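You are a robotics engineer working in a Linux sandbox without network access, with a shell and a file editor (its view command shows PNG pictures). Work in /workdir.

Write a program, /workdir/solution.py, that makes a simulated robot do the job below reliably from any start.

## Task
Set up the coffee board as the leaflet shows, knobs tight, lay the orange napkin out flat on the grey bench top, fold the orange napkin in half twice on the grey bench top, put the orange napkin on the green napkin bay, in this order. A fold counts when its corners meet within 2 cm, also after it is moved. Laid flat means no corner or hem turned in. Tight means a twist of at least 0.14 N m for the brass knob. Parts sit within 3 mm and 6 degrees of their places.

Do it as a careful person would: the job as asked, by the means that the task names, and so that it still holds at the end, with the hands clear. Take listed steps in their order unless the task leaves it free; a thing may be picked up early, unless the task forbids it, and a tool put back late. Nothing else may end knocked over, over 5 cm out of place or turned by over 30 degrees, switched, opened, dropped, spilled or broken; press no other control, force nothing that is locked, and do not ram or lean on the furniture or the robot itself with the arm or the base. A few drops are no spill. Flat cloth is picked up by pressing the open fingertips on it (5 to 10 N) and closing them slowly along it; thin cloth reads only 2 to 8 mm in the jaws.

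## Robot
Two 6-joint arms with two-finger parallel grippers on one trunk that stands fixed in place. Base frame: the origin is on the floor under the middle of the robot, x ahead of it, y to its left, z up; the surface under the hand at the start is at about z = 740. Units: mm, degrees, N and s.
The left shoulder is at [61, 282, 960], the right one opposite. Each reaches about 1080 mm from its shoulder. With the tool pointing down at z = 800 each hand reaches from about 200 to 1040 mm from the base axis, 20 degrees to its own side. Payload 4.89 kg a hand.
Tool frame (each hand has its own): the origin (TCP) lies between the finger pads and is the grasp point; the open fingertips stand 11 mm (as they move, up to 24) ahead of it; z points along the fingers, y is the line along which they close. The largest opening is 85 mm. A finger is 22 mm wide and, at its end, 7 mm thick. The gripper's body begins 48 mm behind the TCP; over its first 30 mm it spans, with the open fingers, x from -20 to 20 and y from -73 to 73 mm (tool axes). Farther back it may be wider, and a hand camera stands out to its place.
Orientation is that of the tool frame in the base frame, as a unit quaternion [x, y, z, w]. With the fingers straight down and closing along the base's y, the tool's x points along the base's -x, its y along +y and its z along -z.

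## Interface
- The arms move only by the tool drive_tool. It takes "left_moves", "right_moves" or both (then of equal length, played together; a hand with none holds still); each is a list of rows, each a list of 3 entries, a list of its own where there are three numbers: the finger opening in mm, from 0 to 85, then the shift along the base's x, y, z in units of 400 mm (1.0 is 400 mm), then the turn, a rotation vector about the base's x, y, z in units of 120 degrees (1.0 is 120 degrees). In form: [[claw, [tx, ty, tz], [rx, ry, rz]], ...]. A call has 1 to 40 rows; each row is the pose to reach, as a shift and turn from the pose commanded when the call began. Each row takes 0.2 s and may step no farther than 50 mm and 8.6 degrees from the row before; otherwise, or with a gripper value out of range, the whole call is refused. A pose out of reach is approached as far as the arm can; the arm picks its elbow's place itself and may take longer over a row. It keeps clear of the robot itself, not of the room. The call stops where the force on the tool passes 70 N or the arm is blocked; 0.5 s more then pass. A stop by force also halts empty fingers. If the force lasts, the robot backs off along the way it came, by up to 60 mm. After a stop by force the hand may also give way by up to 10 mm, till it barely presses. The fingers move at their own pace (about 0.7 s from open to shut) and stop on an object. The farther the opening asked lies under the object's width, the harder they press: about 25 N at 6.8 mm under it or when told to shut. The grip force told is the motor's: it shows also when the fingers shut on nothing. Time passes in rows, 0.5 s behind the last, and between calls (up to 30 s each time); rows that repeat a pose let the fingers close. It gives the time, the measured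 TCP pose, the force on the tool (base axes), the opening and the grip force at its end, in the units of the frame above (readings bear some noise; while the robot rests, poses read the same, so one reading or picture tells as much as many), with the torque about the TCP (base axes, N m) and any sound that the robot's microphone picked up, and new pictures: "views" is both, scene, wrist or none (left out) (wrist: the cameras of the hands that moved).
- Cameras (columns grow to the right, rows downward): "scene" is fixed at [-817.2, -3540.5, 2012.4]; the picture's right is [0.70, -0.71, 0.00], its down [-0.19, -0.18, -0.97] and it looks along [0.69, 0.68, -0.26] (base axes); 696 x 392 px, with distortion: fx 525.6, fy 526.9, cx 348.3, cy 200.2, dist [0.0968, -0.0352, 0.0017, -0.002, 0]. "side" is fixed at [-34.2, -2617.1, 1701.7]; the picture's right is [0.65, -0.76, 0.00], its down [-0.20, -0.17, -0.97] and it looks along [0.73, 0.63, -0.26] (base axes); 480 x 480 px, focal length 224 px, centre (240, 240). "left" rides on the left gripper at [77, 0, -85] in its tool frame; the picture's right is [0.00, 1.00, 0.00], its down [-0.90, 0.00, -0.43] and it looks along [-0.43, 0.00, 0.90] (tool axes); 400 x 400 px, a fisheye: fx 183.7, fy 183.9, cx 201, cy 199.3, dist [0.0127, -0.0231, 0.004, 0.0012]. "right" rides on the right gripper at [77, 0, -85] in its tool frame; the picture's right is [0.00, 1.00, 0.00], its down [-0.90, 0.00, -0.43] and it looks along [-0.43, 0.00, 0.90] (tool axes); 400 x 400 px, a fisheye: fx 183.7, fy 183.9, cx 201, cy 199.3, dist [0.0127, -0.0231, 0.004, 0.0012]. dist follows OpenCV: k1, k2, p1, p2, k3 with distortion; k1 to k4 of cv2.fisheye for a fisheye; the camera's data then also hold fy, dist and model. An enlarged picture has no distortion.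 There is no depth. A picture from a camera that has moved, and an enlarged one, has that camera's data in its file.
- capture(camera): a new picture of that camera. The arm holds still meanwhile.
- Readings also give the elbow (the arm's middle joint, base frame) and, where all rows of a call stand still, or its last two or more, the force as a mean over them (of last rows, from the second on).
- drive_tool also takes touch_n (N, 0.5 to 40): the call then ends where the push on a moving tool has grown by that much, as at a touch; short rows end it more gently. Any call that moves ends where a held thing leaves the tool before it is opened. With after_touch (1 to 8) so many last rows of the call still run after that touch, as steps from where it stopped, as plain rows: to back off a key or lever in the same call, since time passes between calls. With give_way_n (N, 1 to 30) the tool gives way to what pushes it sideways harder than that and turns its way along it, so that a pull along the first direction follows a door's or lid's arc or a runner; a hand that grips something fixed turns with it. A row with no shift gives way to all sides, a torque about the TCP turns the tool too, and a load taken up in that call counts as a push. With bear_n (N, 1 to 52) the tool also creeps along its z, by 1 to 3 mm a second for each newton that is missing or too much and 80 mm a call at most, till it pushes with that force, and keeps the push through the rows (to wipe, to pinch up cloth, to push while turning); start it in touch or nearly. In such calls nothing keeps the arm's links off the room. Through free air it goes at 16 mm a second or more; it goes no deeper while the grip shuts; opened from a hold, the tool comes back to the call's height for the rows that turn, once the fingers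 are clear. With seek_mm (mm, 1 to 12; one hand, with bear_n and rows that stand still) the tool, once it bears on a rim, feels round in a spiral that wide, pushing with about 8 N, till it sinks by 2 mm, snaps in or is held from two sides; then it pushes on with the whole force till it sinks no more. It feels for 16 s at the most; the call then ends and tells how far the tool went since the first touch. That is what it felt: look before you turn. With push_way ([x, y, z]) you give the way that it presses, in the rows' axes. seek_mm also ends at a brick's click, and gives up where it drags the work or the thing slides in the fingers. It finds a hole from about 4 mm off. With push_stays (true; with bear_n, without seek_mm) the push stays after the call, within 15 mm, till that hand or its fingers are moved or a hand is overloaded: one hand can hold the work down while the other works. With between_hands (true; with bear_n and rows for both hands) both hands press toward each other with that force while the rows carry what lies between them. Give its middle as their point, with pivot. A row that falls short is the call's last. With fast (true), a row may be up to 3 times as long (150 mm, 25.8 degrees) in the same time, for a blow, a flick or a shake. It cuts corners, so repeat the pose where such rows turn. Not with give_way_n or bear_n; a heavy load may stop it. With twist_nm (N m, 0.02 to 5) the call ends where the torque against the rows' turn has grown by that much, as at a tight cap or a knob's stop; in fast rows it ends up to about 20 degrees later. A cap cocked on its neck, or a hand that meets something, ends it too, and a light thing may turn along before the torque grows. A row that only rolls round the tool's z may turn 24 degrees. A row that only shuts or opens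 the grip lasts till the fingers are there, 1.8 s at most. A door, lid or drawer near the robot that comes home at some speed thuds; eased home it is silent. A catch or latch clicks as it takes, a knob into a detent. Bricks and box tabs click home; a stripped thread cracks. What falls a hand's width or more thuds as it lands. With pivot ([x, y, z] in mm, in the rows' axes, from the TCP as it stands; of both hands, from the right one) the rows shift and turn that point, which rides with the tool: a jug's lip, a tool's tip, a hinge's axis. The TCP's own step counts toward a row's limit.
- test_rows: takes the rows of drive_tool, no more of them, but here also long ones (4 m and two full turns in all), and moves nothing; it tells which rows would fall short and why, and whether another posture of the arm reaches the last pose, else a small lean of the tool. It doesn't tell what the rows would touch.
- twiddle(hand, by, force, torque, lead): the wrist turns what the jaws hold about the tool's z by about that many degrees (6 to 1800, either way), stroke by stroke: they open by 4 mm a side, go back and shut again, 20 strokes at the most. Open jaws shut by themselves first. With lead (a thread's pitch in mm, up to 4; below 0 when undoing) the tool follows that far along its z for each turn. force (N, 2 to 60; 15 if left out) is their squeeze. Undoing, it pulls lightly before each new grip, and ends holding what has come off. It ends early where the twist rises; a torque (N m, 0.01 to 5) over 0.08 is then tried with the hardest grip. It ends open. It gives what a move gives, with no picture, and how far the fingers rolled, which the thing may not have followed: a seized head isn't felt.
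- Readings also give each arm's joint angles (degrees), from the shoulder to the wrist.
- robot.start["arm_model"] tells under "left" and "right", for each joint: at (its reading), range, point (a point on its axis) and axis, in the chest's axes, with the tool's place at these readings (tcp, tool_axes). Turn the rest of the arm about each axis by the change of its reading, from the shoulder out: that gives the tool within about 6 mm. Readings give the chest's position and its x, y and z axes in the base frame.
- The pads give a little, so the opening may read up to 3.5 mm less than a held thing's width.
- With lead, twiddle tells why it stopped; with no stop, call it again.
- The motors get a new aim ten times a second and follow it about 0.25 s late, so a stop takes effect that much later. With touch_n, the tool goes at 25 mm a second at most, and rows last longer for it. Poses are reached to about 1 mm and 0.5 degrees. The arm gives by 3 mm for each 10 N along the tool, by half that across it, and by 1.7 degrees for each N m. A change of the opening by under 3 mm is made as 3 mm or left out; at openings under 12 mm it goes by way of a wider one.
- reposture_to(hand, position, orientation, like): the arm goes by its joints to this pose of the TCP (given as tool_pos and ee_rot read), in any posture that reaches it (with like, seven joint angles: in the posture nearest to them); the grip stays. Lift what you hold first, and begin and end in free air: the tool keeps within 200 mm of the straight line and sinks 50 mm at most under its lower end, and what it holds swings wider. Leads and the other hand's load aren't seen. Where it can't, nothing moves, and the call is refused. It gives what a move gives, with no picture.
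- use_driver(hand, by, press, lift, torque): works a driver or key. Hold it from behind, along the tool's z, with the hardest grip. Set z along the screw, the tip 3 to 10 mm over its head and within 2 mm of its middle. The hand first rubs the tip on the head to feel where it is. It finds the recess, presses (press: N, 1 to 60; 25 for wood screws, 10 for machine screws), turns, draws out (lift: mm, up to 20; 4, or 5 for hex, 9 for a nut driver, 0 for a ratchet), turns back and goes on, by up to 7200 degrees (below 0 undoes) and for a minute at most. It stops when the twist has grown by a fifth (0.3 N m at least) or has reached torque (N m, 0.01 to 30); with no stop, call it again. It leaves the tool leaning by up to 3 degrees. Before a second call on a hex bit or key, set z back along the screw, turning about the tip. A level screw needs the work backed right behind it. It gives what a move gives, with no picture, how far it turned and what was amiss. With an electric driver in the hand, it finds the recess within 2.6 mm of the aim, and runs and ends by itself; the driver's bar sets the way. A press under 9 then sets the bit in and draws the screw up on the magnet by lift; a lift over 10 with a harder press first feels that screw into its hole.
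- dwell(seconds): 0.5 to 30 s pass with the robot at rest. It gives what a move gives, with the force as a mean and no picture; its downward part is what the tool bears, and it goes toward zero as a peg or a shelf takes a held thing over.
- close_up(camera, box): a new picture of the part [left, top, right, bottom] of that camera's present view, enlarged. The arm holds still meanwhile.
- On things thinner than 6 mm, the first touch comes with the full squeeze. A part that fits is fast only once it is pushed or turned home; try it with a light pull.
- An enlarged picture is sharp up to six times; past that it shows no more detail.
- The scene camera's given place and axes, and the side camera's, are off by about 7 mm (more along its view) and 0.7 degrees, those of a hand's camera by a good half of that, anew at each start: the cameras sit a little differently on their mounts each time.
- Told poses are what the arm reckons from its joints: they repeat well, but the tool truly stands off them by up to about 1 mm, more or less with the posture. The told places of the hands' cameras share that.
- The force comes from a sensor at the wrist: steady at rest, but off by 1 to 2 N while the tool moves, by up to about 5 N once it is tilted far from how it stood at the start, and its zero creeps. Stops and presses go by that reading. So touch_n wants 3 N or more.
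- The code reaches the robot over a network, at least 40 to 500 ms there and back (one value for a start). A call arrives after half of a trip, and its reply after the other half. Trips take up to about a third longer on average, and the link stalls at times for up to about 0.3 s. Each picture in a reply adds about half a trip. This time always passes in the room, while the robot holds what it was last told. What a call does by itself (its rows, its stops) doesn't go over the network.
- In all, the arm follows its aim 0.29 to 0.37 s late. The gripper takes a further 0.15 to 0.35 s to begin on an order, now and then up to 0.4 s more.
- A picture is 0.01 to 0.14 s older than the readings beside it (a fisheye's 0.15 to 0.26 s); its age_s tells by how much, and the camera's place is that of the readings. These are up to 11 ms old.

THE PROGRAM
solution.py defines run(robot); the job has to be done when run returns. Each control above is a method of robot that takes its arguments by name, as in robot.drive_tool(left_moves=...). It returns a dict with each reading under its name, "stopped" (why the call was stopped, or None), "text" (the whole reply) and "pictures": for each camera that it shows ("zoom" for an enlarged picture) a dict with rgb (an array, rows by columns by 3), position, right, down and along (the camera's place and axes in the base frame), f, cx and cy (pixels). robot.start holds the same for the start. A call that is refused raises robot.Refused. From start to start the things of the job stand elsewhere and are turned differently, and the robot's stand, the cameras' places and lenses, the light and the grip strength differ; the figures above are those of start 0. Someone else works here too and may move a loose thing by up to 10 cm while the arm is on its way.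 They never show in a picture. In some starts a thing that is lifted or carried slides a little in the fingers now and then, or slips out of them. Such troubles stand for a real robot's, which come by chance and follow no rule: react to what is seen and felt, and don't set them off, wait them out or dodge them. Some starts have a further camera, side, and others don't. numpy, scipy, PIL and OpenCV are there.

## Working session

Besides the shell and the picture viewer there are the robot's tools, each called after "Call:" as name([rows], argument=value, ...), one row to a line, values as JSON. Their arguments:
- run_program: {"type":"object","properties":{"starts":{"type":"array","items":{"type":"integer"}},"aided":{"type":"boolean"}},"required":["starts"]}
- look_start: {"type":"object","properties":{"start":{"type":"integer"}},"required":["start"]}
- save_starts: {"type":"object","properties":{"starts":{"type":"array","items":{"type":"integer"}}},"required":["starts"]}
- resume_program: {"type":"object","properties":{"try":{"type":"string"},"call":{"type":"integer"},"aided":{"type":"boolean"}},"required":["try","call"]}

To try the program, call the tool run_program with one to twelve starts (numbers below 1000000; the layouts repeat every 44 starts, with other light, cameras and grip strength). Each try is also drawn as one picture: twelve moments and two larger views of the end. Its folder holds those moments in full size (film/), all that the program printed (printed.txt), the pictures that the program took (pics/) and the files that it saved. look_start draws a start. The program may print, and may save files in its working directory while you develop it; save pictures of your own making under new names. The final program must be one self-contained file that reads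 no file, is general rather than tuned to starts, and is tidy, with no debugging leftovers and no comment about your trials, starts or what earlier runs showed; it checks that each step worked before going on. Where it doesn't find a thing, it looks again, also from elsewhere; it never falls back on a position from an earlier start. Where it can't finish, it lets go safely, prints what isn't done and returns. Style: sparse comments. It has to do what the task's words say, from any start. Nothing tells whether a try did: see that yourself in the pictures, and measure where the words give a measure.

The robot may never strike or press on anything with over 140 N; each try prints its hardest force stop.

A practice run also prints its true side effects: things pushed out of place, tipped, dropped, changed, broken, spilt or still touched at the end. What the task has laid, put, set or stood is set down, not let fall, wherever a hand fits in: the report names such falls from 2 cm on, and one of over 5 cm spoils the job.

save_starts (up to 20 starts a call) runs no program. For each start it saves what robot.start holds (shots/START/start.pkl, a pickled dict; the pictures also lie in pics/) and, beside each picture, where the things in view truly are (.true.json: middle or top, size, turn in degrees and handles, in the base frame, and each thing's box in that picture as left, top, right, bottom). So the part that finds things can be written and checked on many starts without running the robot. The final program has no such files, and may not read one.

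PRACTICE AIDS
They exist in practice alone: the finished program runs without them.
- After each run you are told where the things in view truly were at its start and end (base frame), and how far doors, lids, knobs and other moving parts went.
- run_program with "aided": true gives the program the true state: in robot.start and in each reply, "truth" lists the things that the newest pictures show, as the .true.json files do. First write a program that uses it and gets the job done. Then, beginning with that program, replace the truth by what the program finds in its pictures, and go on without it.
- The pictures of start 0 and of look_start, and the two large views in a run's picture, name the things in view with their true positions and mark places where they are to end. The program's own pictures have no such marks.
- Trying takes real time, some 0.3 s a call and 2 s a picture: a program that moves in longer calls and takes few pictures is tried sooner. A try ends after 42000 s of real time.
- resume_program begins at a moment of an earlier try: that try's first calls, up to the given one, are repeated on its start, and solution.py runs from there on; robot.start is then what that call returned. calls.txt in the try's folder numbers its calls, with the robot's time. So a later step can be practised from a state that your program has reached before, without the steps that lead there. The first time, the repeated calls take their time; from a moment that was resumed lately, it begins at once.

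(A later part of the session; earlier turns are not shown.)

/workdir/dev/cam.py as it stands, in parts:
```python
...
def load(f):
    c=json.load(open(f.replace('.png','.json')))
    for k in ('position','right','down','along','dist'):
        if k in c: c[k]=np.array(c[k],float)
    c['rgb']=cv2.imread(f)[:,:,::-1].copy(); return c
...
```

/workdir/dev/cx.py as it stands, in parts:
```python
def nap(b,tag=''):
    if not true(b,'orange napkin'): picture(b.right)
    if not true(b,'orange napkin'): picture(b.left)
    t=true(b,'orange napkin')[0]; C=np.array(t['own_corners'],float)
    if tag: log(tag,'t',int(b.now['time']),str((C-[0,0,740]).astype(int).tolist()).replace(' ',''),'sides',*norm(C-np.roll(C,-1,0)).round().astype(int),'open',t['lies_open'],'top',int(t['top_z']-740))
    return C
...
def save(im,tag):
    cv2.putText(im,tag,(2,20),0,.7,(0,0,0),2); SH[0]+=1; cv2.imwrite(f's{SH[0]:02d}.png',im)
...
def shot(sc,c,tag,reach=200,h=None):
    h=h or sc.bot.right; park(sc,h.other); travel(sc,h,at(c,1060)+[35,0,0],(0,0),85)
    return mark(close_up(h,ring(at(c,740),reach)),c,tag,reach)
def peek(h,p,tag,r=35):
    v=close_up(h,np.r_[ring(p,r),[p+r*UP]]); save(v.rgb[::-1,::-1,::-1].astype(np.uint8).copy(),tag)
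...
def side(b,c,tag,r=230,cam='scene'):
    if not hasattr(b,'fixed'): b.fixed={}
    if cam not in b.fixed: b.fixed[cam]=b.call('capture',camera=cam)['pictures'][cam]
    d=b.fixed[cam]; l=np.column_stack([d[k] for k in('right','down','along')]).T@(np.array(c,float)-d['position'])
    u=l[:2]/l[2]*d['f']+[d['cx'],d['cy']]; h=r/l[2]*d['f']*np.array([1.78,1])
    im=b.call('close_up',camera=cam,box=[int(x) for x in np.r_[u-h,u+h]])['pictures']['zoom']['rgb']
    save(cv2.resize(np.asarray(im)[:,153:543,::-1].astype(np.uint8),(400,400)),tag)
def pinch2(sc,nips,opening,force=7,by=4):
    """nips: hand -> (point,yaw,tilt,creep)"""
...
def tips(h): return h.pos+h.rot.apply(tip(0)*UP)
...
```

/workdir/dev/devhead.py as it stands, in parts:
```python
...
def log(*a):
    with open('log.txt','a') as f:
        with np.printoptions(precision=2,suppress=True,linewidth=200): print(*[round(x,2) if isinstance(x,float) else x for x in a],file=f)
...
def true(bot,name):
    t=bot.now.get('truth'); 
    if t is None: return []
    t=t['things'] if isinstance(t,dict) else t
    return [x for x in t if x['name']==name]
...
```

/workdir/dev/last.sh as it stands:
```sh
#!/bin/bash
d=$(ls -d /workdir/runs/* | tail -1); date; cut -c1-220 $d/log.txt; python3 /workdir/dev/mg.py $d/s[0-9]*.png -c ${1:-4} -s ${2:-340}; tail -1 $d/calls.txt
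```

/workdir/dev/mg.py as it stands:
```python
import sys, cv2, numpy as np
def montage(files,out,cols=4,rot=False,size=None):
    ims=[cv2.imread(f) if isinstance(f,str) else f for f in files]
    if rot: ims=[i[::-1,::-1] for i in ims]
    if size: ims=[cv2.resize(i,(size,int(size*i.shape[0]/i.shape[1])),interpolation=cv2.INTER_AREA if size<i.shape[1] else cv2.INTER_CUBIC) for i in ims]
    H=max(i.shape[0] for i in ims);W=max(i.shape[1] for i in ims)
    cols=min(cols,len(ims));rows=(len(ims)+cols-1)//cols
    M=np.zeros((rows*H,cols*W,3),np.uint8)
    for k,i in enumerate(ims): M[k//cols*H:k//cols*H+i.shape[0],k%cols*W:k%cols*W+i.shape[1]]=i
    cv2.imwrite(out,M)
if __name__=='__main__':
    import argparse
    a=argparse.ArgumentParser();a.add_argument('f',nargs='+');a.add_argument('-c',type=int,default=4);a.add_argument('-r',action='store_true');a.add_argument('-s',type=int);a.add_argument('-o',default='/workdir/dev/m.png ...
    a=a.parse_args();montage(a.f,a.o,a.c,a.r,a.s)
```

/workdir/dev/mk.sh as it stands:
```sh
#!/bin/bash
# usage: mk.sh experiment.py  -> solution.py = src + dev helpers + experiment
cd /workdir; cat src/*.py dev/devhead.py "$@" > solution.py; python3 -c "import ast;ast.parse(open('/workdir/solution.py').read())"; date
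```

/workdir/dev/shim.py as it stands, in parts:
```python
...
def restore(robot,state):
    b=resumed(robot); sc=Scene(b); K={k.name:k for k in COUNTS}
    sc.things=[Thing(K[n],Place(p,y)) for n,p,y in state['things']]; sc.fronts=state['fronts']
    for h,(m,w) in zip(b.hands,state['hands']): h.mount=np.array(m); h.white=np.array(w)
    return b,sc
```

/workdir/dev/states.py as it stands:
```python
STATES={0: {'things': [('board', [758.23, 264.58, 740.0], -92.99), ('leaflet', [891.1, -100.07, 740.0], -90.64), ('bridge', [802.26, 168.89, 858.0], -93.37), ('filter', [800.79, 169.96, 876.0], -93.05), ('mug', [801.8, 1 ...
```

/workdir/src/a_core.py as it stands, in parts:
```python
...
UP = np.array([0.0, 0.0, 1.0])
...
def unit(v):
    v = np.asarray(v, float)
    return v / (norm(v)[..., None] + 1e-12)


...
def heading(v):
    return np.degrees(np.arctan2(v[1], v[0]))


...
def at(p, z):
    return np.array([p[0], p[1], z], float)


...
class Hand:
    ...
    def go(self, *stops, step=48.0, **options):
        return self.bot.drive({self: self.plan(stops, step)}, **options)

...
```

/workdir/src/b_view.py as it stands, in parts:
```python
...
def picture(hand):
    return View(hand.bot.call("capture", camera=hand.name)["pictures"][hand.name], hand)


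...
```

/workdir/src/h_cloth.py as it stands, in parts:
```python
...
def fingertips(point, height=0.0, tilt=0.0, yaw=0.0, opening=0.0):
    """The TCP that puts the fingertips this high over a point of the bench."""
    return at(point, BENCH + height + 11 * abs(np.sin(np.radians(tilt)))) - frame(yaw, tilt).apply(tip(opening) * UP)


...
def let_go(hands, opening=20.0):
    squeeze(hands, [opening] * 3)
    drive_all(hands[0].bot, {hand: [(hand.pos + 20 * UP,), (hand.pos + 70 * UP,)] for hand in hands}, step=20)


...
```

```bash
cd /workdir; cat src/e_scene.py src/f_moves.py dev/devhead.py dev/s1.py
```

```text
# ---------------------------------------------------------------- what stands where

class Thing:
    """A thing in its place; seat is its place on the board once it is fitted, held its place in the hand."""

    def __init__(self, kind, place):
        self.kind, self.place, self.seat, self.held, self.gripped = kind, place, None, None, None

    def gaps(self, points):
        """Level and upright distances of points from each of the thing's solids."""
        local, solids = self.place.local(points)[..., None, :], self.kind.solids
        beyond = np.abs(local[..., :2] - solids[:, :2]) - solids[:, 2:4]
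        return norm(np.maximum(beyond, 0)) + np.minimum(beyond.max(-1), 0) - solids[:, 4], local[..., 2] - solids[:, 5]

    def silhouette(self, view):
        return cv2.convexHull(np.clip(view.project(self.place.world(self.kind.shell)), -4000, 4000).astype(np.int32))


def body(hand, pos, turn, opening):
    """Points on the underside of the hand and wrist."""
    half, end = opening / 2, tip(opening)
    finger = np.array([(11, half, end), (11, half + 7, end), (11, half + 13, end - 6), (13, half + 14, end - 38),
                       (15, half + 33, end - 47), (15, half + 32, end - 62), (14, 61 + half / 4.5, end - 85)])
    points = [finger * [x, y, 1] for x in (1, 0, -1) for y in (1, -1)]
    points += [dots((-20, 20), (-20, 0, 20), -48), dots((-56, -40, 66, 82), (-15, 0, 15), -84),
               dots((96,), (-14, 14), -105), ring(-102 * UP, 38), ring(-190 * UP, 45, 8)]
    rot = frame(*turn)
    joint, wrist = hand.posture(pos, rot)[3], pos - rot.apply(hand.length * UP)
    shell = np.r_[ring(-35 * UP, 55, 6), [-68 * UP]]
    return np.concatenate([rot.apply(np.concatenate(points)) + pos, joint + shell, (joint + wrist) / 2 + shell])


def doubt(kind, shift=2.0, turn=3.0, rise=0.0, lean=0.0):
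    return [shift, shift, rise, lean, lean, turn if kind.period else 0]


def borne_out(kind, place, view, expected):
    """Whether the picture shows the thing there; colours fade in the hand's shadow, so edges do for a known one."""
    edges, colours = support(kind.edges, place, view), colouring(kind, place, view)
    log('   check', kind.name, place.pos, round(place.yaw, 1), edges, colours)  #dev
    keep(kind.name.replace(' ', '_'), view, (place.pos, place.rot.as_quat()))  #dev
    if kind is LEAFLET:
        return edges > 0.4 and edges + colours > 0.95
    if kind is POST:
        return edges > 0.66
    return edges > 0.61 and (expected or colours > 0.3) or kind is KNOB and min(edges, colours) > 0.44


def pinpoint(hand, kind, guess, reach, expected=False, view=None):
    """The exact place of a thing that should stand near the guess, or None."""
    view = view or close_up(hand, kind.hull(guess, reach / 2 + 3))
    extent = norm(kind.points[:, :2]).max()
    pitch = max(1.0, extent / 70)
    corners = view.lift(view.project(kind.hull(guess, reach + 14)), BENCH)
    corners = np.clip(corners, guess.pos - 500, guess.pos + 500)
    chart = Chart(view, Grid(corners.min(0), corners.max(0), pitch))
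    spread = np.degrees(min(reach / extent, 0.75))
    yaws = guess.yaw + np.linspace(-spread, spread, 9) if kind.period else [guess.yaw]
    _, place = chart.search(kind, Grid.around(guess.pos, reach, pitch), guess.pos[2], yaws, 1)[0]
    if kind is MUG:
        _, place = chart.search(kind, Grid.around(place.pos, 2, pitch), guess.pos[2], np.arange(0, 360, 6.0), 1)[0]
    slack, reaches = doubt(kind, lean=1.0 * (kind is POST)), np.array([2, 1.2, 0.7, 0.5]) * pitch
    place = max((fit(kind.edges, start, [view], slack, reaches) for start in (place, Place(guess.pos, guess.yaw))),
                key=lambda place: support(kind.edges, place, view))
    return place if borne_out(kind, place, view, expected) else None


class Scene:
    AREA = Grid((400, -480), (1120, 880), 3.0)

    def __init__(self, bot):
        self.bot, self.things, self.cloth, self.fronts = bot, [], np.zeros((0, 3)), []

    @property
    def front(self):
        if not self.fronts:
            raise Trouble("the bench's front edge was not found")
        return np.median(self.fronts)

    def all(self, kind):
        return [thing for thing in self.things if thing.kind is kind]

    def one(self, kind):
        if not self.all(kind):
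            raise Trouble(f"the {kind.name} was not found")
        return self.all(kind)[0]

    def move_board(self, place):
        self.one(BOARD).place = place
        for thing in self.things:
            if thing.seat is not None:
                thing.place = place * thing.seat

    def missing(self):
        return [kind for kind, count in COUNTS.items() if len(self.all(kind)) < count]

    def room(self, spots, skip=()):
        """Level distance of bench spots from the nearest thing, the napkin and the front edge."""
        gaps = [thing.gaps(spots)[0].min(-1) for thing in self.things if thing not in skip]
        if len(self.cloth):
            gaps.append(norm(spots[..., None, :2] - self.cloth[:, :2]).min(-1) - 12)
        return np.min(gaps + [spots[..., 0] - self.front - 25], 0)

    def room_for(self, thing, spots, yaw):
        """The gap that would be left round the thing if it stood at these spots."""
        centres, radius = thing.kind.discs
        return self.room(spots[..., None, :] + spin(yaw).apply(centres), [thing]).min(-1) - radius

    def crowding(self, points, skip=()):
        """How tight it is for points that come straight down to these places; infinite if they would touch."""
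        if points[:, 2].min() < BENCH + 0.8:
            return np.inf
        cost = 0.0
        for thing in self.things:
            if thing not in skip and norm(thing.place.pos - points[0]) < thing.kind.radius + 380:
                level, upright = thing.gaps(points)
                gap = np.maximum(level, 4 * upright).min()
                cost += np.inf if gap < 2.5 else np.exp(-gap / 8)
        low = points[points[:, 2] < BENCH + 50]
        if len(low) and len(self.cloth):
            cost += 0.4 * np.exp(-norm(low[:, None, :2] - self.cloth[:, :2]).min() / 15)
        return cost

    def headroom(self, points, skip=(), margin=18):
        """By how much the points must be raised to pass over everything near them."""
        need = BENCH + 75 - points[..., 2].min()
        for thing in self.things:
            if thing not in skip:
                level, upright = thing.gaps(points)
                need = max(need, np.where(level < margin, margin - upright, -np.inf).max())
        return need

    def open_to(self, view, points, skip=()):
        """Which points the picture shows, with no known thing before or behind them."""
        hidden = np.zeros(view.rgb.shape[:2], np.uint8)
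        for thing in self.things:
            if thing not in skip:
                cv2.fillConvexPoly(hidden, thing.silhouette(view), 255)
        return view.shows(points) & (view.sample(view.project(points), cv2.dilate(hidden, np.ones((5, 5)))) == 0)

    def note_cloth(self, view):
        """Brings what is known of the napkin's place up to date."""
        grid = Grid(self.AREA.low - 40, (1000, 700), 4.0)
        points = grid.points(BENCH + 4)
        orange = self.open_to(view, points) & (likeness(view.tones(points), "orange") > 0.5)
        labels, _ = ndimage.label(ndimage.binary_opening(orange, iterations=2))
        areas = np.bincount(labels[labels > 0], minlength=1) * grid.pitch ** 2
        kept = self.cloth[~self.open_to(view, self.cloth)] if len(self.cloth) else self.cloth
        self.cloth = np.r_[kept, points[::3, ::3][(areas[labels] > 3000)[::3, ::3]]]

    def note_front(self, view):
        """Finds the bench's front edge: the first long straight edge on the way to the robot."""
        xs, ys = np.arange(380.0, 580, 2), np.arange(-200.0, 200, 8) + view.eye[1]
        best = []
        for slope in np.linspace(-0.08, 0.08, 9):
            points = np.stack(np.broadcast_arrays(xs[:, None] + slope * (ys - ys.mean()), ys, BENCH), -1)
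            step = norm(ndimage.gaussian_filter1d(view.tones(points), 1.0, axis=0, order=1))
            sharp = step - ndimage.median_filter(step, (11, 1)) > 0.012
            best.append((sharp & view.shows(points)).sum(1) / np.maximum(view.shows(points).sum(1), 25))
        share = np.max(best, 0)
        lines = xs[share > 0.75]
        if len(lines):
            self.fronts.append(lines[lines > lines.max() - 10].mean())

    def taken(self, kind, place, view):
        """Whether a likely place is merely a known thing, or a drawing on the leaflet."""
        for thing in self.things:
            if kind is LEAFLET:
                if thing.kind is BOARD and thing.place.local(place.pos)[1] < 105:
                    return True
            elif thing.kind is LEAFLET:
                if cv2.pointPolygonTest(thing.silhouette(view), view.project(place.pos).tolist(), False) > 0:
                    return True
            elif thing.gaps(place.pos)[0].min() < 5 and not (thing.kind is HOLDER and place.pos[2] > BENCH + 3):
                return True
        return False

    def scan(self, hand, kinds=COUNTS):
        """Looks for whatever is still missing in what the hand's camera sees now."""
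        view = picture(hand)
        if hand.white is None:
            balance(view)
        keep('scan', view)  #dev
        chart = Chart(view, Grid(self.AREA.low - 40, (1300, 930), 2.0))
        for kind in [kind for kind in self.missing() if kind in kinds]:
            yaws = np.arange(-115, -64, 5.0) if kind in (BOARD, LEAFLET) else [0.0] if kind is POST else None
            found = chart.search(kind, self.AREA, yaws=yaws, most=8)
            if kind is POST:
                found = [(1, holder.place * Place((x, 0, 6))) for holder in self.all(HOLDER) for x in (-28, 28)] + found
            found = [place for score, place in found if score > 0.15 and not self.taken(kind, place, view)]
            for guess in found[:COUNTS[kind] + 1 + 2 * (kind is POST)]:
                if kind in self.missing() and not self.taken(kind, guess, view) and view.shows(kind.hull(guess)).mean() > 0.6:
                    place = pinpoint(hand, kind, guess, 6 if guess.pos[2] > BENCH else 14)
                    if place is not None and not self.taken(kind, place, view):
                        self.things.append(Thing(kind, place))
        self.note_cloth(view)
        if hand.mount.any():
            self.note_front(view)


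# ---------------------------------------------------------------- moving about

def within_reach(hand, pos, turn):
    pos = np.array(pos, float)
    for _ in range(80):
        if hand.posture(pos, frame(*turn))[0] > 4:
            break
        pos += 5 * unit(at(hand.base - pos, 0)) * (1 if norm((pos - hand.base)[:2]) > 600 else -1)
    return pos


def guarded(reply):
    if reply["stopped"]:
        raise Trouble(f"a move was stopped: {reply['stopped']}")


def travel(scene, hand, goal, turn, opening=None, load=None):
    """Up, across and down to the goal, no higher than the things on the way demand; ends at rest."""
    start, goal = hand.pos, np.asarray(goal, float)
    turn = hand.unwound(start, hand.turn, goal, (list(turn) + [0.0, 0.0])[:3])
    level = 0.0
    for s in np.linspace(0, 1, int(max(norm((goal - start)[:2]) / 15, np.abs(turn - hand.turn).max() / 10)) + 2):
        pos, lean = at(start + (goal - start) * s, 900), hand.turn + (turn - hand.turn) * s
        points = body(hand, pos, lean, max(hand.width, opening or 0))
        if load is not None:
            points = np.r_[points, load.kind.hull(Place(pos, frame(*lean)) * load.held)]
        level = max(level, 900 + scene.headroom(points, [load]))
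    high = [at(start, max(level, start[2])), at(goal, max(level, goal[2]))]
    guarded(hand.go((within_reach(hand, high[0], hand.turn),), (within_reach(hand, high[1], turn), turn, opening),
                    (goal,), (None,), (None,)))


def park(scene, hand):
    """Takes a hand out of the other's way."""
    spot = np.array([430.0, 90 + hand.side * 560, 1010.0])
    if norm(hand.pos - spot) > 30:
        travel(scene, hand, spot, (0, 0), 85)


def look_over(scene, hand, spot, yaw=0.0, z=1080.0):
    """Holds the camera high over a spot, or as near to that as the arm reaches."""
    park(scene, hand.other)
    turn = (yaw, np.interp(spot[0], (600, 700), (0, 10)))
    travel(scene, hand, within_reach(hand, at(spot, z) + 60 * way(yaw), turn), turn, 85)


def calibrate(scene, hand):
    """Finds how the camera really sits on the hand, from several views of the board."""
    board = scene.one(BOARD)
    park(scene, hand.other)
    middle, views = board.place.world([93, 0, 16]), []
    for yaw, offset in ((0, (-40, 60, 290)), (75, (10, 70, 190)), (150, (-70, 30, 240)), (-75, (-30, -110, 230)),
                        (0, (20, -90, 180)), (-150, (-90, -10, 210))):
        pos = within_reach(hand, middle + offset, (yaw, 0))
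        if hand.reaches(pos, (yaw, 0), 0):
            travel(scene, hand, pos, (yaw, 0), 85)
            views.append(close_up(hand, ring(middle, 125)))
            keep('cal', views[-1])  #dev
    place = fit(BOARD.edges, board.place, views, [8, 8, 0, 0, 0, 2], (9, 7, 5, 4, 3, 2, 1.2, 0.8, 0.5), mount=True)
    log('calibrated', hand.name, hand.mount, place.pos, place.yaw, np.array([support(BOARD.edges, place, v) for v in views]))  #dev
    if np.median([support(BOARD.edges, place, view) for view in views]) < 0.7:
        hand.mount = np.zeros(6)
        return False
    board.place = place
    return True


def find_all(scene, kinds=COUNTS, near=None):
    """Looks from one place after another until none of these kinds is missing."""
    left, right = scene.bot.hands
    spots = [(left, (700, 300), 0), (right, (780, -120), 0), (left, (600, 560), 20), (right, (620, -150), -20),
             (left, (620, 80), -20), (right, (850, 0), 50), (right, (850, -300), -50), (left, (800, 620), 40),
             (left, (520, 300), 0), (left, (560, 720), 0), (right, (520, -50), 0)]
    if near is not None:
        spots = [(left if near[1] > 60 else right, near, yaw) for yaw in (0, 60)] + spots
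    for hand, spot, yaw in spots:
        if not set(kinds) & set(scene.missing()):
            break
        look_over(scene, hand, spot, yaw)
        scene.scan(hand, kinds)
    log('missing', [k.name for k in scene.missing() if k in kinds])  #dev


def survey(scene):
    scene.bot.together(*[[(at(hand.pos, max(hand.pos[2], 1060)), None, 85)] for hand in scene.bot.hands])
    find_all(scene, [BOARD, LEAFLET])
    for hand, spots in zip(scene.bot.hands, ([(580, 200), (580, 500)], [(580, -60), (800, -120)])):
        if not any(calibrate(scene, hand) for _ in range(2)):
            raise Trouble(f"the {hand.name} camera could not be checked against the board")
        for spot in spots:
            look_over(scene, hand, spot)
            scene.scan(hand, [kind for kind in COUNTS if hand.side < 0 or kind not in (HOLDER, POST, KNOB)])
    find_all(scene)


# ---- dev only
import time as _time, pickle as _pickle
_T0=[None]
def log(*a):
    with open('log.txt','a') as f:
        with np.printoptions(precision=2,suppress=True,linewidth=200): print(*[round(x,2) if isinstance(x,float) else x for x in a],file=f)
_N=[0]
def trace(bot,name,args,reply):
    _N[0]+=1
    if _T0[0] is None: _T0[0]=_time.time()
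    hs=[h for h in bot.hands if h.name+'_moves' in args or args.get('hand')==h.name or args.get('camera')==h.name]
    o={k:v for k,v in args.items() if not k.endswith('_moves')}
    extra=[l for l in reply['text'].split('\n') if not l.startswith(('time','left_','right_','chest','left joints','right joints'))]
    with open('trace.txt','a') as f:
        print(_N[0],f"t={bot.now['time']} rt={_time.time()-_T0[0]:.0f}",name,o,*[f"{h.name} {h.pos.tolist()} w={h.width} F={h.force.tolist()}" for h in hs if name!='close_up'],'STOP:'+str(reply['stopped']) if reply.get('stopped') else '',extra if name!='close_up' else '',file=f)
def true(bot,name):
    t=bot.now.get('truth'); 
    if t is None: return []
    t=t['things'] if isinstance(t,dict) else t
    return [x for x in t if x['name']==name]
# ---- end dev
_K=[0]
def keep(tag,v,extra=None):
    _K[0]+=1
    with open(f'v{_K[0]:03d}_{tag}.pkl','wb') as f:
        _pickle.dump(dict(tag=tag,hand=v.hand.name,data=dict(v.data),tool=(v.tool[0],v.tool[1].as_quat(),v.tool[2]),extra=extra,mount=v.hand.mount,white=v.hand.white,call=_N[0]),f)
_NM={'coffee board':'board','coffee dripper':'dripper','mesh filter':'filter','enamel mug':'mug','sugar pot':'sugar pot','milk pot':'milk pot','small water glass':'glass','sugar pot lid':'lid','stand bridge':'bridge','stand post':'post','brass knob':'knob','post holder':'post holder','leaflet':'leaflet'}
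def versus(bot,name,place):
    t=bot.now.get('truth')
    if t is None: return ''
    t=t['things'] if isinstance(t,dict) else t
    c=[x for x in t if _NM.get(x['name'])==name and 'centre' in x]
    if not c: return 'no truth'
    x=min(c,key=lambda x:norm(np.array(x['centre'])-place.pos)); p=at(x['centre'],x['foot_top_z'][0])
    if name=='mug': p=p-10.5*way(x['yaw']-90)
    return f"[err {np.round(place.pos-p,1).tolist()} yaw {wrap(place.yaw-x['yaw'],90 if name=='post' else 180):.1f} truetilt {x['tilt']}]"
import traceback
def run(robot):
    b=Bot(robot); sc=Scene(b)
    try:
        survey(sc)
        log('front',sc.fronts,'t',b.now['time'])
        _pickle.dump([(t.kind.name,t.place.pos,t.place.yaw) for t in sc.things],open('things.pkl','wb'))
        set_up_board(sc)
        log('BOARD DONE',b.now['time'])
        _pickle.dump(dict(things=[(t.kind.name,t.place.pos,t.place.yaw) for t in sc.things],fronts=sc.fronts,cloth=sc.cloth,hands=[(h.mount,h.white) for h in b.hands]),open('state.pkl','wb'))
        log('STATE',repr(dict(things=[(t.kind.name,t.place.pos.round(2).tolist(),round(float(t.place.yaw),2)) for t in sc.things],fronts=[float(sc.front)],hands=[(h.mount.round(3).tolist(),h.white.tolist()) for h in b.hands])))
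    except Exception as e: log('TROUBLE',traceback.format_exc())
```

```bash
cd /workdir; cat src/g_board.py
```

```text
# ---------------------------------------------------------------- handling rigid parts

def clearing(kind):
    """The opening with which the fingers pass the thing."""
    return min(85.0, kind.width + 14)


def holds(hand, kind):
    return hand.claw < kind.width and abs(hand.width - kind.width + 1.0) < 3.5


def tool(hand):
    return Place(hand.pos, hand.rot)


def grip_point(kind, place, turn):
    inset = min(15.0, (kind.height - kind.depth) / 2)
    pos = place.world((kind.depth + inset) * UP) - frame(*turn).apply((tip(kind.width) - inset) * UP)
    lean = np.radians(abs(turn[1]))
    return at(pos, max(pos[2], BENCH + 1.5 + tip(kind.width) * np.cos(lean) + 11 * np.sin(lean)))


def grips(scene, hand, thing, place, tilts=(0,), spare=12):
    """The ways in which the hand can hold the thing at this place, as (cost, side, turn)."""
    kind, ways = thing.kind, []
    for side, flip, tilt in itertools.product(kind.sides or range(0, 180, 15), (0, 180), tilts):
        turn = (wrap(place.yaw + side + flip), tilt)
        pos = grip_point(kind, place, turn)
        if hand.reaches(pos, turn, spare) and hand.reaches(pos + 70 * UP, turn, 1):
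            cost = scene.crowding(body(hand, pos, turn, clearing(kind)), [thing])
            if cost < np.inf:
                ways.append((cost + abs(tilt) / 150 + (turn[0] / 600) ** 2, side + flip, turn))
    return ways


def pairing(kind, takes, puts):
    """The cheapest way to take and put with one grip, as (cost, turn to take, turn to put)."""
    pairs = [(take[0] + put[0], take[2], put[2]) for take in takes for put in puts
             if take[2][1] == put[2][1] and (not kind.period or abs(wrap(take[1] - put[1], kind.period)) < 1)]
    return min(pairs, default=(np.inf,))


def free_spots(scene, thing, hand, yaw):
    """Bare spots of the bench where the hand could stand the thing, the near and roomy first."""
    spots = Grid((scene.front + 50, -300), (900, 760), 20).points(BENCH).reshape(-1, 3)
    room = scene.room_for(thing, spots, yaw)
    order = np.argsort(norm(spots - thing.place.pos) / 25 - np.minimum(room, 50))
    return [spots[k] for k in order if room[k] > 6 and hand.reaches(spots[k] + 100 * UP, (0, 0), 30)]


def route(scene, thing, goal):
    """The grips, hand and place for the next leg; a thing beyond one hand's reach goes by a free spot on the bench."""
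    kind, hands, tilts = thing.kind, scene.bot.hands, (0, 15, -15, 30, -30, 42, -42)
    puts = {hand: grips(scene, hand, thing, goal, spare=25) for hand in hands}
    options = [(*pairing(kind, grips(scene, hand, thing, thing.place), puts[hand]), hand, goal) for hand in hands]
    for hand in hands if min(option[0] for option in options) > 1.6 else ():
        takes = grips(scene, hand, thing, thing.place, tilts)
        leaning, tried = {take[2][1] for take in sorted(takes)[:8]}, []
        if takes and kind is not KNOB:
            cost, *turns = pairing(kind, takes, grips(scene, hand, thing, goal, tilts[1:5], 25))
            options.append((cost + 1.0, *turns, hand, goal))
        for spot in free_spots(scene, thing, hand, goal.yaw) if takes else ():
            rest = Place(spot, goal.yaw)
            if len(tried) < 5 and all(norm(spot - other) > 35 for other in tried):
                onward = min(pairing(kind, grips(scene, last, thing, rest, spare=25), puts[last])[0] for last in hands)
                if onward < np.inf:
                    cost, *turns = pairing(kind, takes, grips(scene, hand, thing, rest, leaning))
                    options.append((cost + onward + (2.5 if kind is POST else 0.6), *turns, hand, rest))
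                    tried.append(spot)
    best = min(options, key=lambda option: option[0])
    if best[0] == np.inf:
        raise Lost(f"neither hand can get at the {kind.name}")
    return best[1:]


def lower(hand, goal, turn, step=5.0, touch=5.0):
    """Down to the goal, ending early at a touch; tells how much of the way is left."""
    reply = hand.go((goal, turn), step=step, touch_n=touch)
    if "left the tool" in (reply["stopped"] or ""):
        raise Trouble("the held thing slipped out")
    return hand.pos[2] - goal[2]


def refind(scene, thing):
    """Searches for a thing that is no longer where it was."""
    log('refind', thing.kind.name)  #dev
    scene.things.remove(thing)
    known = list(scene.things)
    find_all(scene, [thing.kind], thing.place.pos)
    found = [other for other in scene.all(thing.kind) if other not in known]
    scene.things = known + [thing]
    if not found:
        raise Lost(f"the {thing.kind.name} is not to be found upright on the bench")
    thing.place = found[0].place


def take(scene, hand, thing, turn):
    """Looks at the thing from just above, grips and lifts it; False where it has to be planned anew."""
    kind = thing.kind
    pos, rise = grip_point(kind, thing.place, turn), kind.height - kind.depth + 32
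    travel(scene, hand, pos + rise * UP, turn, 85)
    place = pinpoint(hand, kind, thing.place, 8, True)
    if place is None:
        refind(scene, thing)
        return False
    log(' seen', kind.name, place.pos, 'moved', place.pos - thing.place.pos, versus(scene.bot, kind.name, place))  #dev
    turned = wrap(place.yaw - thing.place.yaw) if kind.period else 0.0
    moved, thing.place = norm(place.pos - thing.place.pos), place
    if moved > 4 or abs(turned) > 8:
        return False
    turn = (turn[0] + turned, turn[1])
    pos = grip_point(kind, place, turn)
    guarded(hand.go((pos + (rise - 22) * UP, turn, clearing(kind)), (None,), (None,)))
    if lower(hand, pos, turn) < 2.5:
        hand.grip(max(kind.width - 8, 0))
    log(' gripped', kind.name, hand.width, hand.pos - pos, hand.force, scene.bot.now[hand.name + '_grasp_force'])  #dev
    if not holds(hand, kind):
        withdraw(hand, kind)
        return False
    thing.held = tool(hand).inverse() * place
    thing.held.pos[1] = 0
    thing.gripped = thing.held
    guarded(hand.go((hand.pos + 28 * UP,), step=10))
    return True


def withdraw(hand, kind):
    hand.grip(clearing(kind))
    guarded(hand.go((hand.pos + (kind.height - kind.depth + 32) * UP,), (None, None, 85), (None,), (None,), step=20))


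def check_hold(hand, thing):
    """Measures how the thing sits in the fingers now, for it may have slid down in them."""
    kind, first, last = thing.kind, tool(hand) * thing.gripped, tool(hand) * thing.held
    if not holds(hand, kind):
        raise Trouble(f"the {kind.name} slipped out")
    view = close_up(hand, np.r_[kind.hull(last, 6), kind.hull(last) - 12 * UP])
    starts = [Place(first.pos - by * UP, first.rot) for by in range(0, 16, 3)] + [last]
    places = [fit(kind.edges, start, [view], [1, 0.5, 1.2, 1.2, 1.5, 3 * (kind is MUG)], (2, 1.2, 0.7, 0.5), tool(hand))
              for start in starts]
    thing.place = max(places, key=lambda place: support(kind.edges, place, view) - norm(place.pos - last.pos) / 150)
    keep('held_' + kind.name.replace(' ', '_'), view, (thing.place.pos, thing.place.rot.as_quat()))  #dev
    log(' held', kind.name, hand.width, 'change', thing.place.pos - first.pos, (thing.place.rot * first.rot.inv()).as_rotvec(degrees=True), support(kind.edges, thing.place, view), versus(hand.bot, kind.name, thing.place))  #dev
    thing.held = tool(hand).inverse() * thing.place


def aim(thing, goal, yaw):
    """The tool pose, near this yaw, that brings the held thing level onto the goal."""
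    axis = thing.held.rot.apply(UP)
    tilt = np.degrees(np.arctan2(-axis[0], -axis[2]))
    if thing.kind.period:
        yaw += wrap(goal.yaw - Place(np.zeros(3), frame(yaw, tilt) * thing.held.rot).yaw, thing.kind.period)
    return goal.pos - frame(yaw, tilt).apply(thing.held.pos), (yaw, tilt)


def hover(scene, hand, thing, goal, yaw, height):
    pos, turn = aim(thing, goal, yaw)
    travel(scene, hand, pos + height * UP, turn, load=thing)
    check_hold(hand, thing)


def descend(hand, thing, goal, entry):
    """Lets the held thing down until it bears; tells how far above the goal it then stands."""
    pos, turn = aim(thing, goal, hand.turn[0])
    hand.go((at(pos, hand.pos[2]), turn))
    if lower(hand, pos + (entry + 5) * UP, turn) < 2:
        for _ in range(3):
            if entry and norm((hand.pos - pos)[:2]) > 0.35:
                hand.shift(at(pos - hand.pos, 0), 2)
        lower(hand, pos - 5 * UP, turn, 1.5, 4)
    if hand.pos[2] - pos[2] > 2:
        check_hold(hand, thing)
    thing.place = tool(hand) * thing.held
    log(' down', thing.kind.name, thing.place.pos - goal.pos, hand.force, bool(hand.bot.now['stopped']))  #dev
    return thing.place.pos[2] - goal.pos[2]


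def set_down(scene, hand, thing, rest, yaw):
    """Stands the held thing on a bare spot of the bench."""
    for _ in range(4):
        hover(scene, hand, thing, rest, yaw, 40)
        scene.note_cloth(picture(hand))
        if scene.room_for(thing, rest.pos, rest.yaw) > 0:
            if descend(hand, thing, rest, 0) < 3:
                thing.place = Place(at(thing.place.pos, BENCH), thing.place.yaw)
                return withdraw(hand, thing.kind)
            scene.cloth = np.r_[scene.cloth, [rest.pos]]
        rest, yaw = next_spot(scene, hand, thing), hand.turn[0]
    raise Lost(f"there is no bare spot for the {thing.kind.name}")


def next_spot(scene, hand, thing):
    for spot in free_spots(scene, thing, hand, thing.place.yaw):
        rest = Place(spot, thing.place.yaw)
        pos, turn = aim(thing, rest, hand.turn[0])
        if hand.reaches(pos, turn) and scene.crowding(body(hand, pos, turn, clearing(thing.kind)), [thing]) < 1:
            return rest
    raise Lost(f"there is no bare spot for the {thing.kind.name}")


def check_board(scene, hand):
    """Where the board lies as seen from the hand's present pose."""
    board = scene.one(BOARD)
    view = close_up(hand, board.place.world(dots((-15, 200), (-105, 105), 16)))
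    place = fit(BOARD.edges, board.place, [view], doubt(BOARD, 2, 1, 1, 0.2), (5, 3, 2, 1.2, 0.8, 0.5))
    keep('board', view, (place.pos, place.rot.as_quat()))  #dev
    log(' board', place.pos - board.place.pos, place.yaw - board.place.yaw, place.lean, support(BOARD.edges, place, view))  #dev
    if support(BOARD.edges, place, view) < 0.35:
        return None
    place = Place(at(place.pos, BENCH), place.yaw)
    if norm(place.pos - board.place.pos) > 1.5:
        scene.move_board(place)
    return place


def offset_of(hand, edges, place):
    """How far a part that is to take another stands off its place on the board."""
    points = place.world(np.concatenate([edge(place.local(hand.pos)) for edge in edges])[:, 0])
    view = close_up(hand, points[:, None] + ring(np.zeros(3), 12, 4))
    starts = [Place(place.pos + shift, place.rot) for shift in (np.zeros(3), *ring(np.zeros(3), 1.8, 6))]
    found = max((fit(edges, start, [view], [1.5, 1.5, 0, 0, 0, 0], (1.5, 1, 0.7, 0.5)) for start in starts),
                key=lambda found: support(edges, found, view) - norm(found.pos - place.pos) / 40)
    keep('guide', view, (found.pos, found.rot.as_quat()))  #dev
    log(' guide', found.pos - place.pos, support(edges, found, view))  #dev
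    return (found.pos - place.pos) * (support(edges, found, view) > 0.5)


def insert(scene, hand, thing, seat, yaw, entry, guide):
    """Carries the held thing over its seat and works it home; tells whether it went in."""
    for nudge in ((0, 0, 0), (0, 0, 0), (1, 1, 0), (-1, -1, 0)):
        hover(scene, hand, thing, scene.one(BOARD).place * seat, yaw, entry + 32)
        board, yaw = check_board(scene, hand), hand.turn[0]
        if board is None:
            return False
        goal = board * Place(seat.pos + nudge, seat.rot)
        if guide is not None:
            goal.pos += offset_of(hand, STUD if guide.kind is POST else guide.kind.edges, board * guide.seat)
        left = descend(hand, thing, goal, entry)
        if left < max(2, min(entry - 3, 12)):
            return True
        if thing.kind is KNOB:
            # It may have caught the thread, and would then pull the post out.
            guarded(hand.go((None, (yaw + 60, hand.turn[1]))))
        else:
            reply = hand.shift([0, 0, 0], 2, bear_n=9, seek_mm=3.5, push_way=[0, 0, -1])
            check_hold(hand, thing)
            log(' seek', thing.place.pos[2] - goal.pos[2], reply['stopped'], hand.force)  #dev
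            if thing.place.pos[2] - goal.pos[2] < max(2, min(entry - 3, 12)):
                return True
    return False


def screw_down(hand):
    """Turns a knob that sits on its stud until it is tight."""
    for _ in range(7):
        reply = hand.bot.call("twiddle", hand=hand.name, by=1800, force=20, torque=0.2, lead=1.0)
        hand.claw, hand.turn[0] = hand.width, heading(hand.rot.apply([-1, 0, 0]))
        log(' twiddle', reply['stopped'], reply.get('fingers rolled'), hand.pos, reply.get('sound'))  #dev
        said = reply["stopped"] or ""
        twist = re.search(r"about (\d+\.\d+) N m", said)
        if "torque asked for" in said or twist and float(twist[1]) > 0.165:
            return
        if "nothing" in said:
            raise Trouble("the knob came off its stud")
    print("Not confirmed: one knob did not reach the full twist.")


def sits_right(scene, hand, thing, goal):
    """Looks at a part that has been let go, if need be from two more sides."""
    kind = thing.kind
    thing.place = goal
    for swing in (0, 70, -140):
        if swing:
            turn = (hand.turn[0] + swing, 0)
            travel(scene, hand, within_reach(hand, goal.pos + (kind.height + 70) * UP, turn), turn, 85)
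        place = pinpoint(hand, kind, goal, 5, True)
        if place is not None:
            log(' after', kind.name, place.pos - goal.pos, wrap(place.yaw - goal.yaw, kind.period or 1), versus(scene.bot, kind.name, goal))  #dev
            thing.place = place
            if norm(place.pos - goal.pos) < 2.6 and abs(wrap(place.yaw - goal.yaw, kind.period or 1)) < 5:
                return True
    return False


def install(scene, thing, seat, entry, guide=None, final=None):
    """Brings one part to its seat on the board; entry is how deep it goes in, guide the part that takes it."""
    kind = thing.kind
    for _ in range(10):
        goal = scene.one(BOARD).place * seat
        taking, putting, hand, rest = route(scene, thing, goal)
        log('route', kind.name, hand.name, np.array(taking), np.array(putting), 'relay' if rest is not goal else '', rest.pos)  #dev
        try:
            park(scene, hand.other)
            if not take(scene, hand, thing, taking):
                continue
            if rest is not goal:
                set_down(scene, hand, thing, rest, putting[0])
            elif not insert(scene, hand, thing, seat, putting[0], entry, guide):
                set_down(scene, hand, thing, next_spot(scene, hand, thing), hand.turn[0])
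                recheck_board(scene, hand)
            else:
                if kind is KNOB:
                    screw_down(hand)
                withdraw(hand, kind)
                board = check_board(scene, hand) or scene.one(BOARD).place
                if sits_right(scene, hand, thing, board * (final or seat)) or kind is KNOB:
                    thing.seat = final or seat
                    return
        except Trouble as trouble:
            log(' trouble', trouble, hand.width, hand.pos, [x for x in true(scene.bot, {v: k for k, v in _NM.items()}[kind.name])])  #dev
            make_safe(scene, hand, thing)
    raise Lost(f"the {kind.name} could not be put in its place")


def make_safe(scene, hand, thing):
    """After a mishap: stands down what the hand still holds, and gets the hand clear."""
    hand.turn[0] = heading(hand.rot.apply([0, 1, 0])) - 90
    if thing.held is not None and holds(hand, thing.kind):
        thing.place = tool(hand) * thing.held
        set_down(scene, hand, thing, next_spot(scene, hand, thing), hand.turn[0])
    else:
        if hand.claw < thing.kind.width:
            thing.place = Place(at(hand.pos, thing.place.pos[2]), thing.place.yaw)
        withdraw(hand, thing.kind)


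def recheck_board(scene, hand):
    """Finds the board anew, and moves its parts along with it."""
    board = scene.one(BOARD)
    look_over(scene, hand, board.place.pos - [60, 0, 0])
    chart = Chart(picture(hand), Grid.around(board.place.pos, 380, 2.0))
    _, guess = chart.search(BOARD, Grid.around(board.place.pos, 120, 3.0), yaws=board.place.yaw + np.arange(-12, 13, 3.0))[0]
    scene.move_board(pinpoint(hand, BOARD, guess, 10, True) or board.place)


def set_up_board(scene):
    """The leaflet's steps: posts, mug, bridge, knobs, dripper, filter, the three pots, the lid."""
    def seat(xy, z):
        return Place(at(xy, z))

    posts = sorted(scene.all(POST), key=lambda post: -post.place.pos[1])
    for post, socket in zip(posts, SOCKETS):
        install(scene, post, seat(socket, 8), 19)
    install(scene, scene.one(MUG), seat(WELLS["mug"], 8), 8)
    install(scene, scene.one(BRIDGE), seat(WELLS["mug"], 118), 20)
    for knob, post, socket in zip(scene.all(KNOB), posts, SOCKETS):
        install(scene, knob, seat(socket, 134.4), 4, post, seat(socket, 128))
    install(scene, scene.one(DRIPPER), seat(WELLS["mug"], 116.5), 12, scene.one(BRIDGE))
    install(scene, scene.one(FILTER), seat(WELLS["mug"], 136), 42)
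    for kind in (SUGAR, MILK, GLASS):
        install(scene, scene.one(kind), seat(WELLS[kind.name], 8), 8)
    install(scene, scene.one(LID), seat(WELLS["sugar pot"], 41.7), 7, scene.one(SUGAR))
```

```bash
cd /workdir; dev/last.sh 4 400; cat runs/032_start11/printed.txt | head -30; ls runs/032_start11
```

```text
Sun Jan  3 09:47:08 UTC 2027
start t 1150 [[463,139,1],[708,107,19],[699,-143,12],[469,-119,1]] sides 248 250 232 258 open 0.89 top 21
  pinch dt 6.3 [2.0, 2.0] [2.0, 2.0] [[1.4, 1.0, 7.6], [1.4, 1.4, 6.2]] [[-0.1, 0.3, -0.7], [0.2, 0.6, 0.6]] None
   side (22, 10, 38) corner rel [-13.  12.  -5.] [-13.  10.  -7.] W 230
  taut 230 245 -1.8 2.8 2.0 2.0 stopped in row 6 (le
hang t 1176 [[629,171,57],[653,143,265],[651,-120,260],[627,-93,44]] sides 211 263 219 264 open 0.13 top 290
half t 1181 [[617,173,1],[538,143,106],[536,-120,101],[629,-93,5]] sides 135 263 136 266 open 0.45 top 130
placed t 1186 [[635,180,1],[622,173,3],[634,-90,1],[624,-87,1]] sides 15 263 10 267 open 0.44 top 25
fold1 t 1200 [[635,180,1],[624,172,3],[639,-88,1],[624,-88,1]] sides 14 260 15 268 open 0.46 top 24
369 1201.3 s close_up
calls.txt
film
film.png
log.txt
pics
printed.txt
s01.png
s02.png
s03.png
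s04.png
s05.png
s06.png
s07.png
solution.py
trace.txt
v001_nap.pkl
```

View /workdir/dev/m.png

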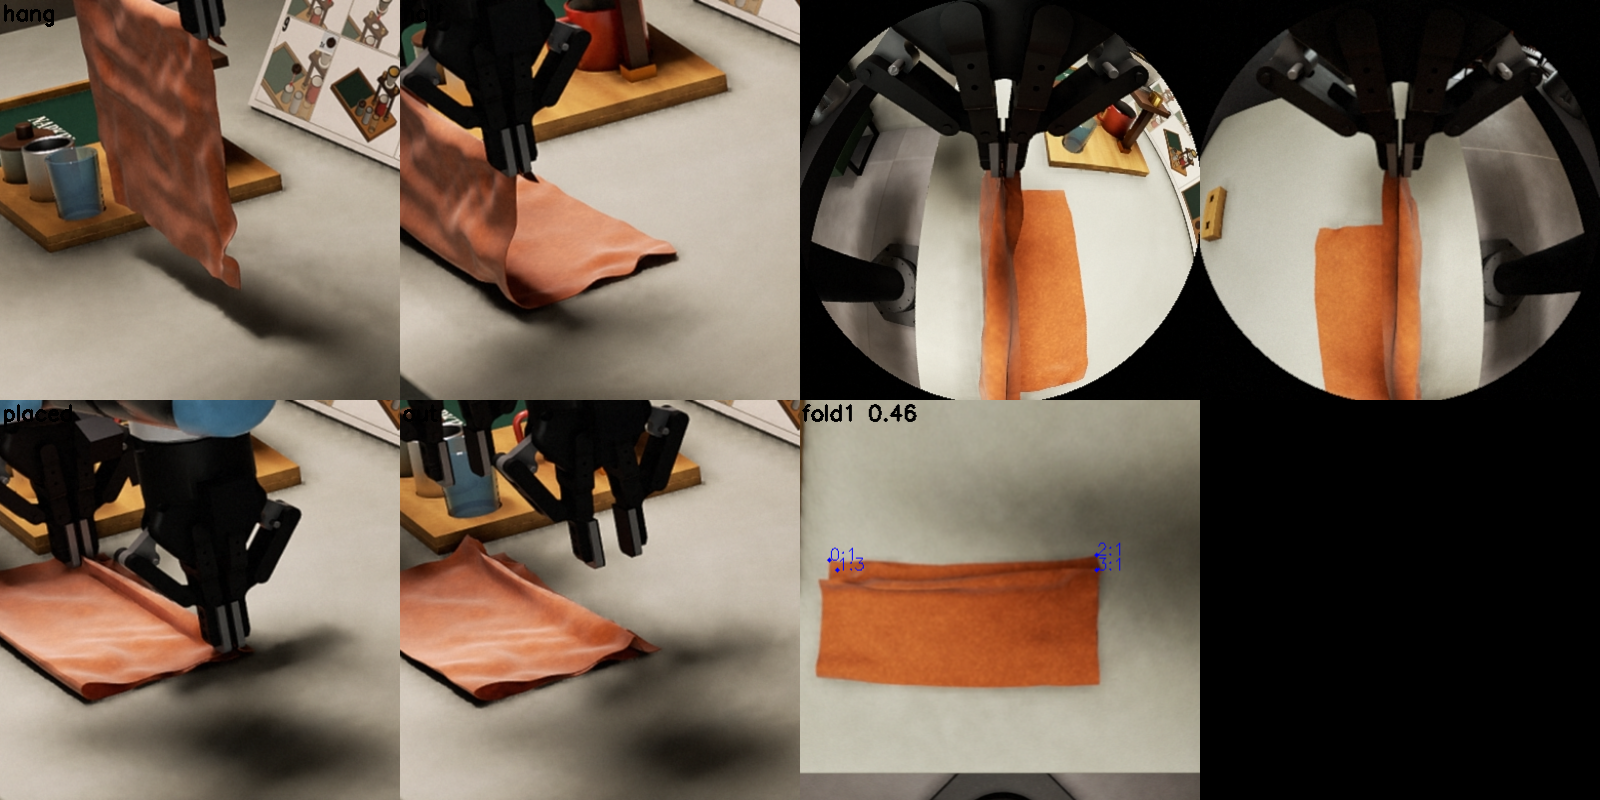

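```bash
cd /workdir; python3 - <<'E'
import json,glob
f=sorted(glob.glob('shots/11/*.true.json')+glob.glob('shots/11/pics/*.true.json'))
print(f)
d=json.load(open(f[0]))
t=d['things'] if isinstance(d,dict) else d
for x in t:
    if 'napkin' in x['name']: print(json.dumps(x))
if isinstance(d,dict): print([k for k in d])
E
tail -30 runs/032_start11/trace.txt | cut -c1-200
```

```text
['shots/11/pics/000_left.true.json', 'shots/11/pics/000_right.true.json', 'shots/11/pics/000_scene.true.json', 'shots/11/pics/000_side.true.json']
{"name": "orange napkin", "centre": [561.0, -20.0, 757.0], "corners": [[432.0, -57.0, 741.0], [465.0, -92.0, 751.0], [657.0, -14.0, 751.0], [672.0, 48.0, 741.0]], "top_z": 796.0, "own_corners": [[672.0, 48.0, 741.0], [658.0, -9.0, 741.0], [432.0, -57.0, 741.0], [542.0, -39.0, 767.0]], "lies_open": 0.27, "box": [-5, 84, 59, 190]}
{"name": "green napkin bay", "top": [714.0, 500.0, 748.0], "size": [178.0, 180.0], "yaw": -92.0}
['time_s', 'things']
1 t=1156.3 rt=0 drive_tool {} right [677.0, -131.6, 824.5] w=37.6 F=[0.5, 1.1, 0.5]  []
2 t=1161.2 rt=4 drive_tool {} left [685.9, 98.6, 825.2] w=37.6 F=[0.1, 0.2, -0.7]  []
3 t=1163.1 rt=9 drive_tool {} left [685.7, 96.9, 766.3] w=37.6 F=[-0.2, 0.1, -0.4] right [677.5, -132.4, 765.6] w=37.6 F=[-0.4, 1.1, 0.2]  []
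4 t=1167.6 rt=27 drive_tool {'bear_n': 7, 'push_way': [0, 0, -1]} left [667.2, 98.0, 765.1] w=2.0 F=[1.4, 1.0, 7.6] right [659.4, -131.3, 765.8] w=2.0 F=[1.4, 1.4, 6.2]  []
5 t=1169.4 rt=35 drive_tool {} left [666.7, 98.1, 775.2] w=2.0 F=[-0.1, 0.3, -0.7] right [658.4, -131.8, 775.8] w=2.0 F=[0.2, 0.6, 0.6]  []
6 t=1170.9 rt=42 drive_tool {} left [636.3, 98.2, 824.5] w=2.0 F=[0.2, 0.1, -0.3] right [628.4, -131.7, 824.5] w=2.0 F=[0.2, 1.6, -0.5]  []
7 t=1173.2 rt=52 drive_tool {'touch_n': 3} left [636.4, 105.4, 824.8] w=2.0 F=[0.3, -1.8, -0.5] right [628.6, -139.6, 825.3] w=2.0 F=[0.0, 2.8, 0.6] STOP:stopped in row 6 (left hand): the force on the
8 t=1176.1 rt=66 drive_tool {} left [640.2, 130.6, 1034.7] w=2.0 F=[-0.4, 0.0, -0.8] right [639.7, -110.7, 1033.9] w=2.0 F=[0.3, 1.2, 0.0]  []
9 t=1176.1 rt=69 capture {'camera': 'scene'}  ['taken']
10 t=1176.1 rt=74 close_up {'camera': 'scene', 'box': [85, 206, 177, 257]}  
11 t=1181.0 rt=90 drive_tool {} left [525.5, 130.8, 875.4] w=2.0 F=[0.4, 0.1, -0.3] right [525.0, -110.5, 875.2] w=2.0 F=[-0.1, 2.2, -0.2]  []
12 t=1181.0 rt=93 close_up {'camera': 'scene', 'box': [86, 220, 167, 266]}  
13 t=1181.0 rt=98 capture {'camera': 'left'} left [525.5, 130.8, 875.4] w=2.0 F=[0.4, 0.1, -0.3]  ['taken']
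14 t=1181.0 rt=102 capture {'camera': 'right'} right [525.0, -110.5, 875.2] w=2.0 F=[-0.1, 2.2, -0.2]  ['taken']
15 t=1186.3 rt=119 drive_tool {} left [608.9, 160.3, 769.7] w=2.0 F=[0.2, -0.3, 0.1] right [620.1, -81.0, 770.5] w=2.0 F=[0.7, 1.5, -0.1]  []
16 t=1186.3 rt=122 close_up {'camera': 'scene', 'box': [90, 221, 170, 266]}  
17 t=1189.4 rt=133 drive_tool {} left [608.9, 160.4, 769.9] w=20.0 F=[0.4, 0.4, 0.0] right [620.1, -81.0, 770.3] w=20.0 F=[0.5, 1.0, 0.0]  []
18 t=1191.3 rt=139 drive_tool {} left [609.1, 159.8, 840.2] w=20.0 F=[0.1, 0.4, -0.9] right [620.0, -81.0, 840.2] w=20.0 F=[0.2, 0.8, -0.5]  []
19 t=1191.3 rt=140 close_up {'camera': 'scene', 'box': [90, 221, 170, 266]}  
20 t=1196.6 rt=144 drive_tool {} left [430.2, 650.3, 1009.8] w=85.2 F=[0.0, 0.3, -0.4]  []
21 t=1200.8 rt=148 drive_tool {} right [630.1, 10.4, 1059.5] w=85.2 F=[0.1, 1.1, 0.6]  []
22 t=1200.8 rt=149 close_up {'camera': 'right', 'box': [112, 48, 286, 222]}  
```

```bash
cd /workdir
cat > dev/c8.py <<'E'
def one(h,pts,step=30,**o):
    return h.go(*[(fingertips(p,z),(y,0)) for p,z,y in pts],step=step,**o)
def run(robot):
    b,sc=restore(robot,STATES[11]); L,R=b.hands; X=425; yc=10; c=np.array([X+170,yc+40,740.])
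    C=nap(b,'start'); o=np.argsort(C[:,1]); s=C[o[:2]].mean(0); t=C[o[2:]].mean(0); n=unit(at(t-s,0)); e=np.cross(n,UP)
    a=45; yaw=heading(e)
    if not pinch2(sc,{R:(s-a*e+22*n,yaw,0,n*19)},38): return
    C=nap(b,'pinched'); log('rel',[(np.array([n,e,UP])@(C[k]-tips(R))).round() for k in o[:2]]); peek(R,tips(R),'grip',70)
    p=tips(R); H=-20; x=p[0]
    one(R,[(p+30*n,60,yaw),(p+80*n,170,0),([x,H-15],275,0),([x,H-15],275,0)]); C=nap(b,'hang'); side(b,(x,H,870),'hang',170)
    log('rel',[(C[k]-tips(R)).round() for k in o])
    one(R,[([x,H-15],245,0),([x,H+100],110,0),([x,H+100],110,0)],25); C=nap(b,'half'); side(b,(x,H+60,800),'half',150)
    log('rel',[(C[k]-tips(R)).round() for k in o])
    save(picture(R).rgb[::-1,::-1,::-1].astype(np.uint8).copy(),'hand')
    g=C[o[2:]].mean(0)-a*np.array([1,0,0])+[0,13,0]
    one(R,[(g+[0,50,0],70,0),(g-[0,4,0],22,0),(g,8,0)],20); nap(b,'placed'); side(b,(x,H+60,790),'placed',150)
    let_go([R],20); side(b,(x,H+60,790),'out',150); shot(sc,c,'fold2',150)
E
dev/mk.sh dev/shim.py dev/states.py dev/cx.py dev/c8.py
```

```text
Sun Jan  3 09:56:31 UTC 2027
```

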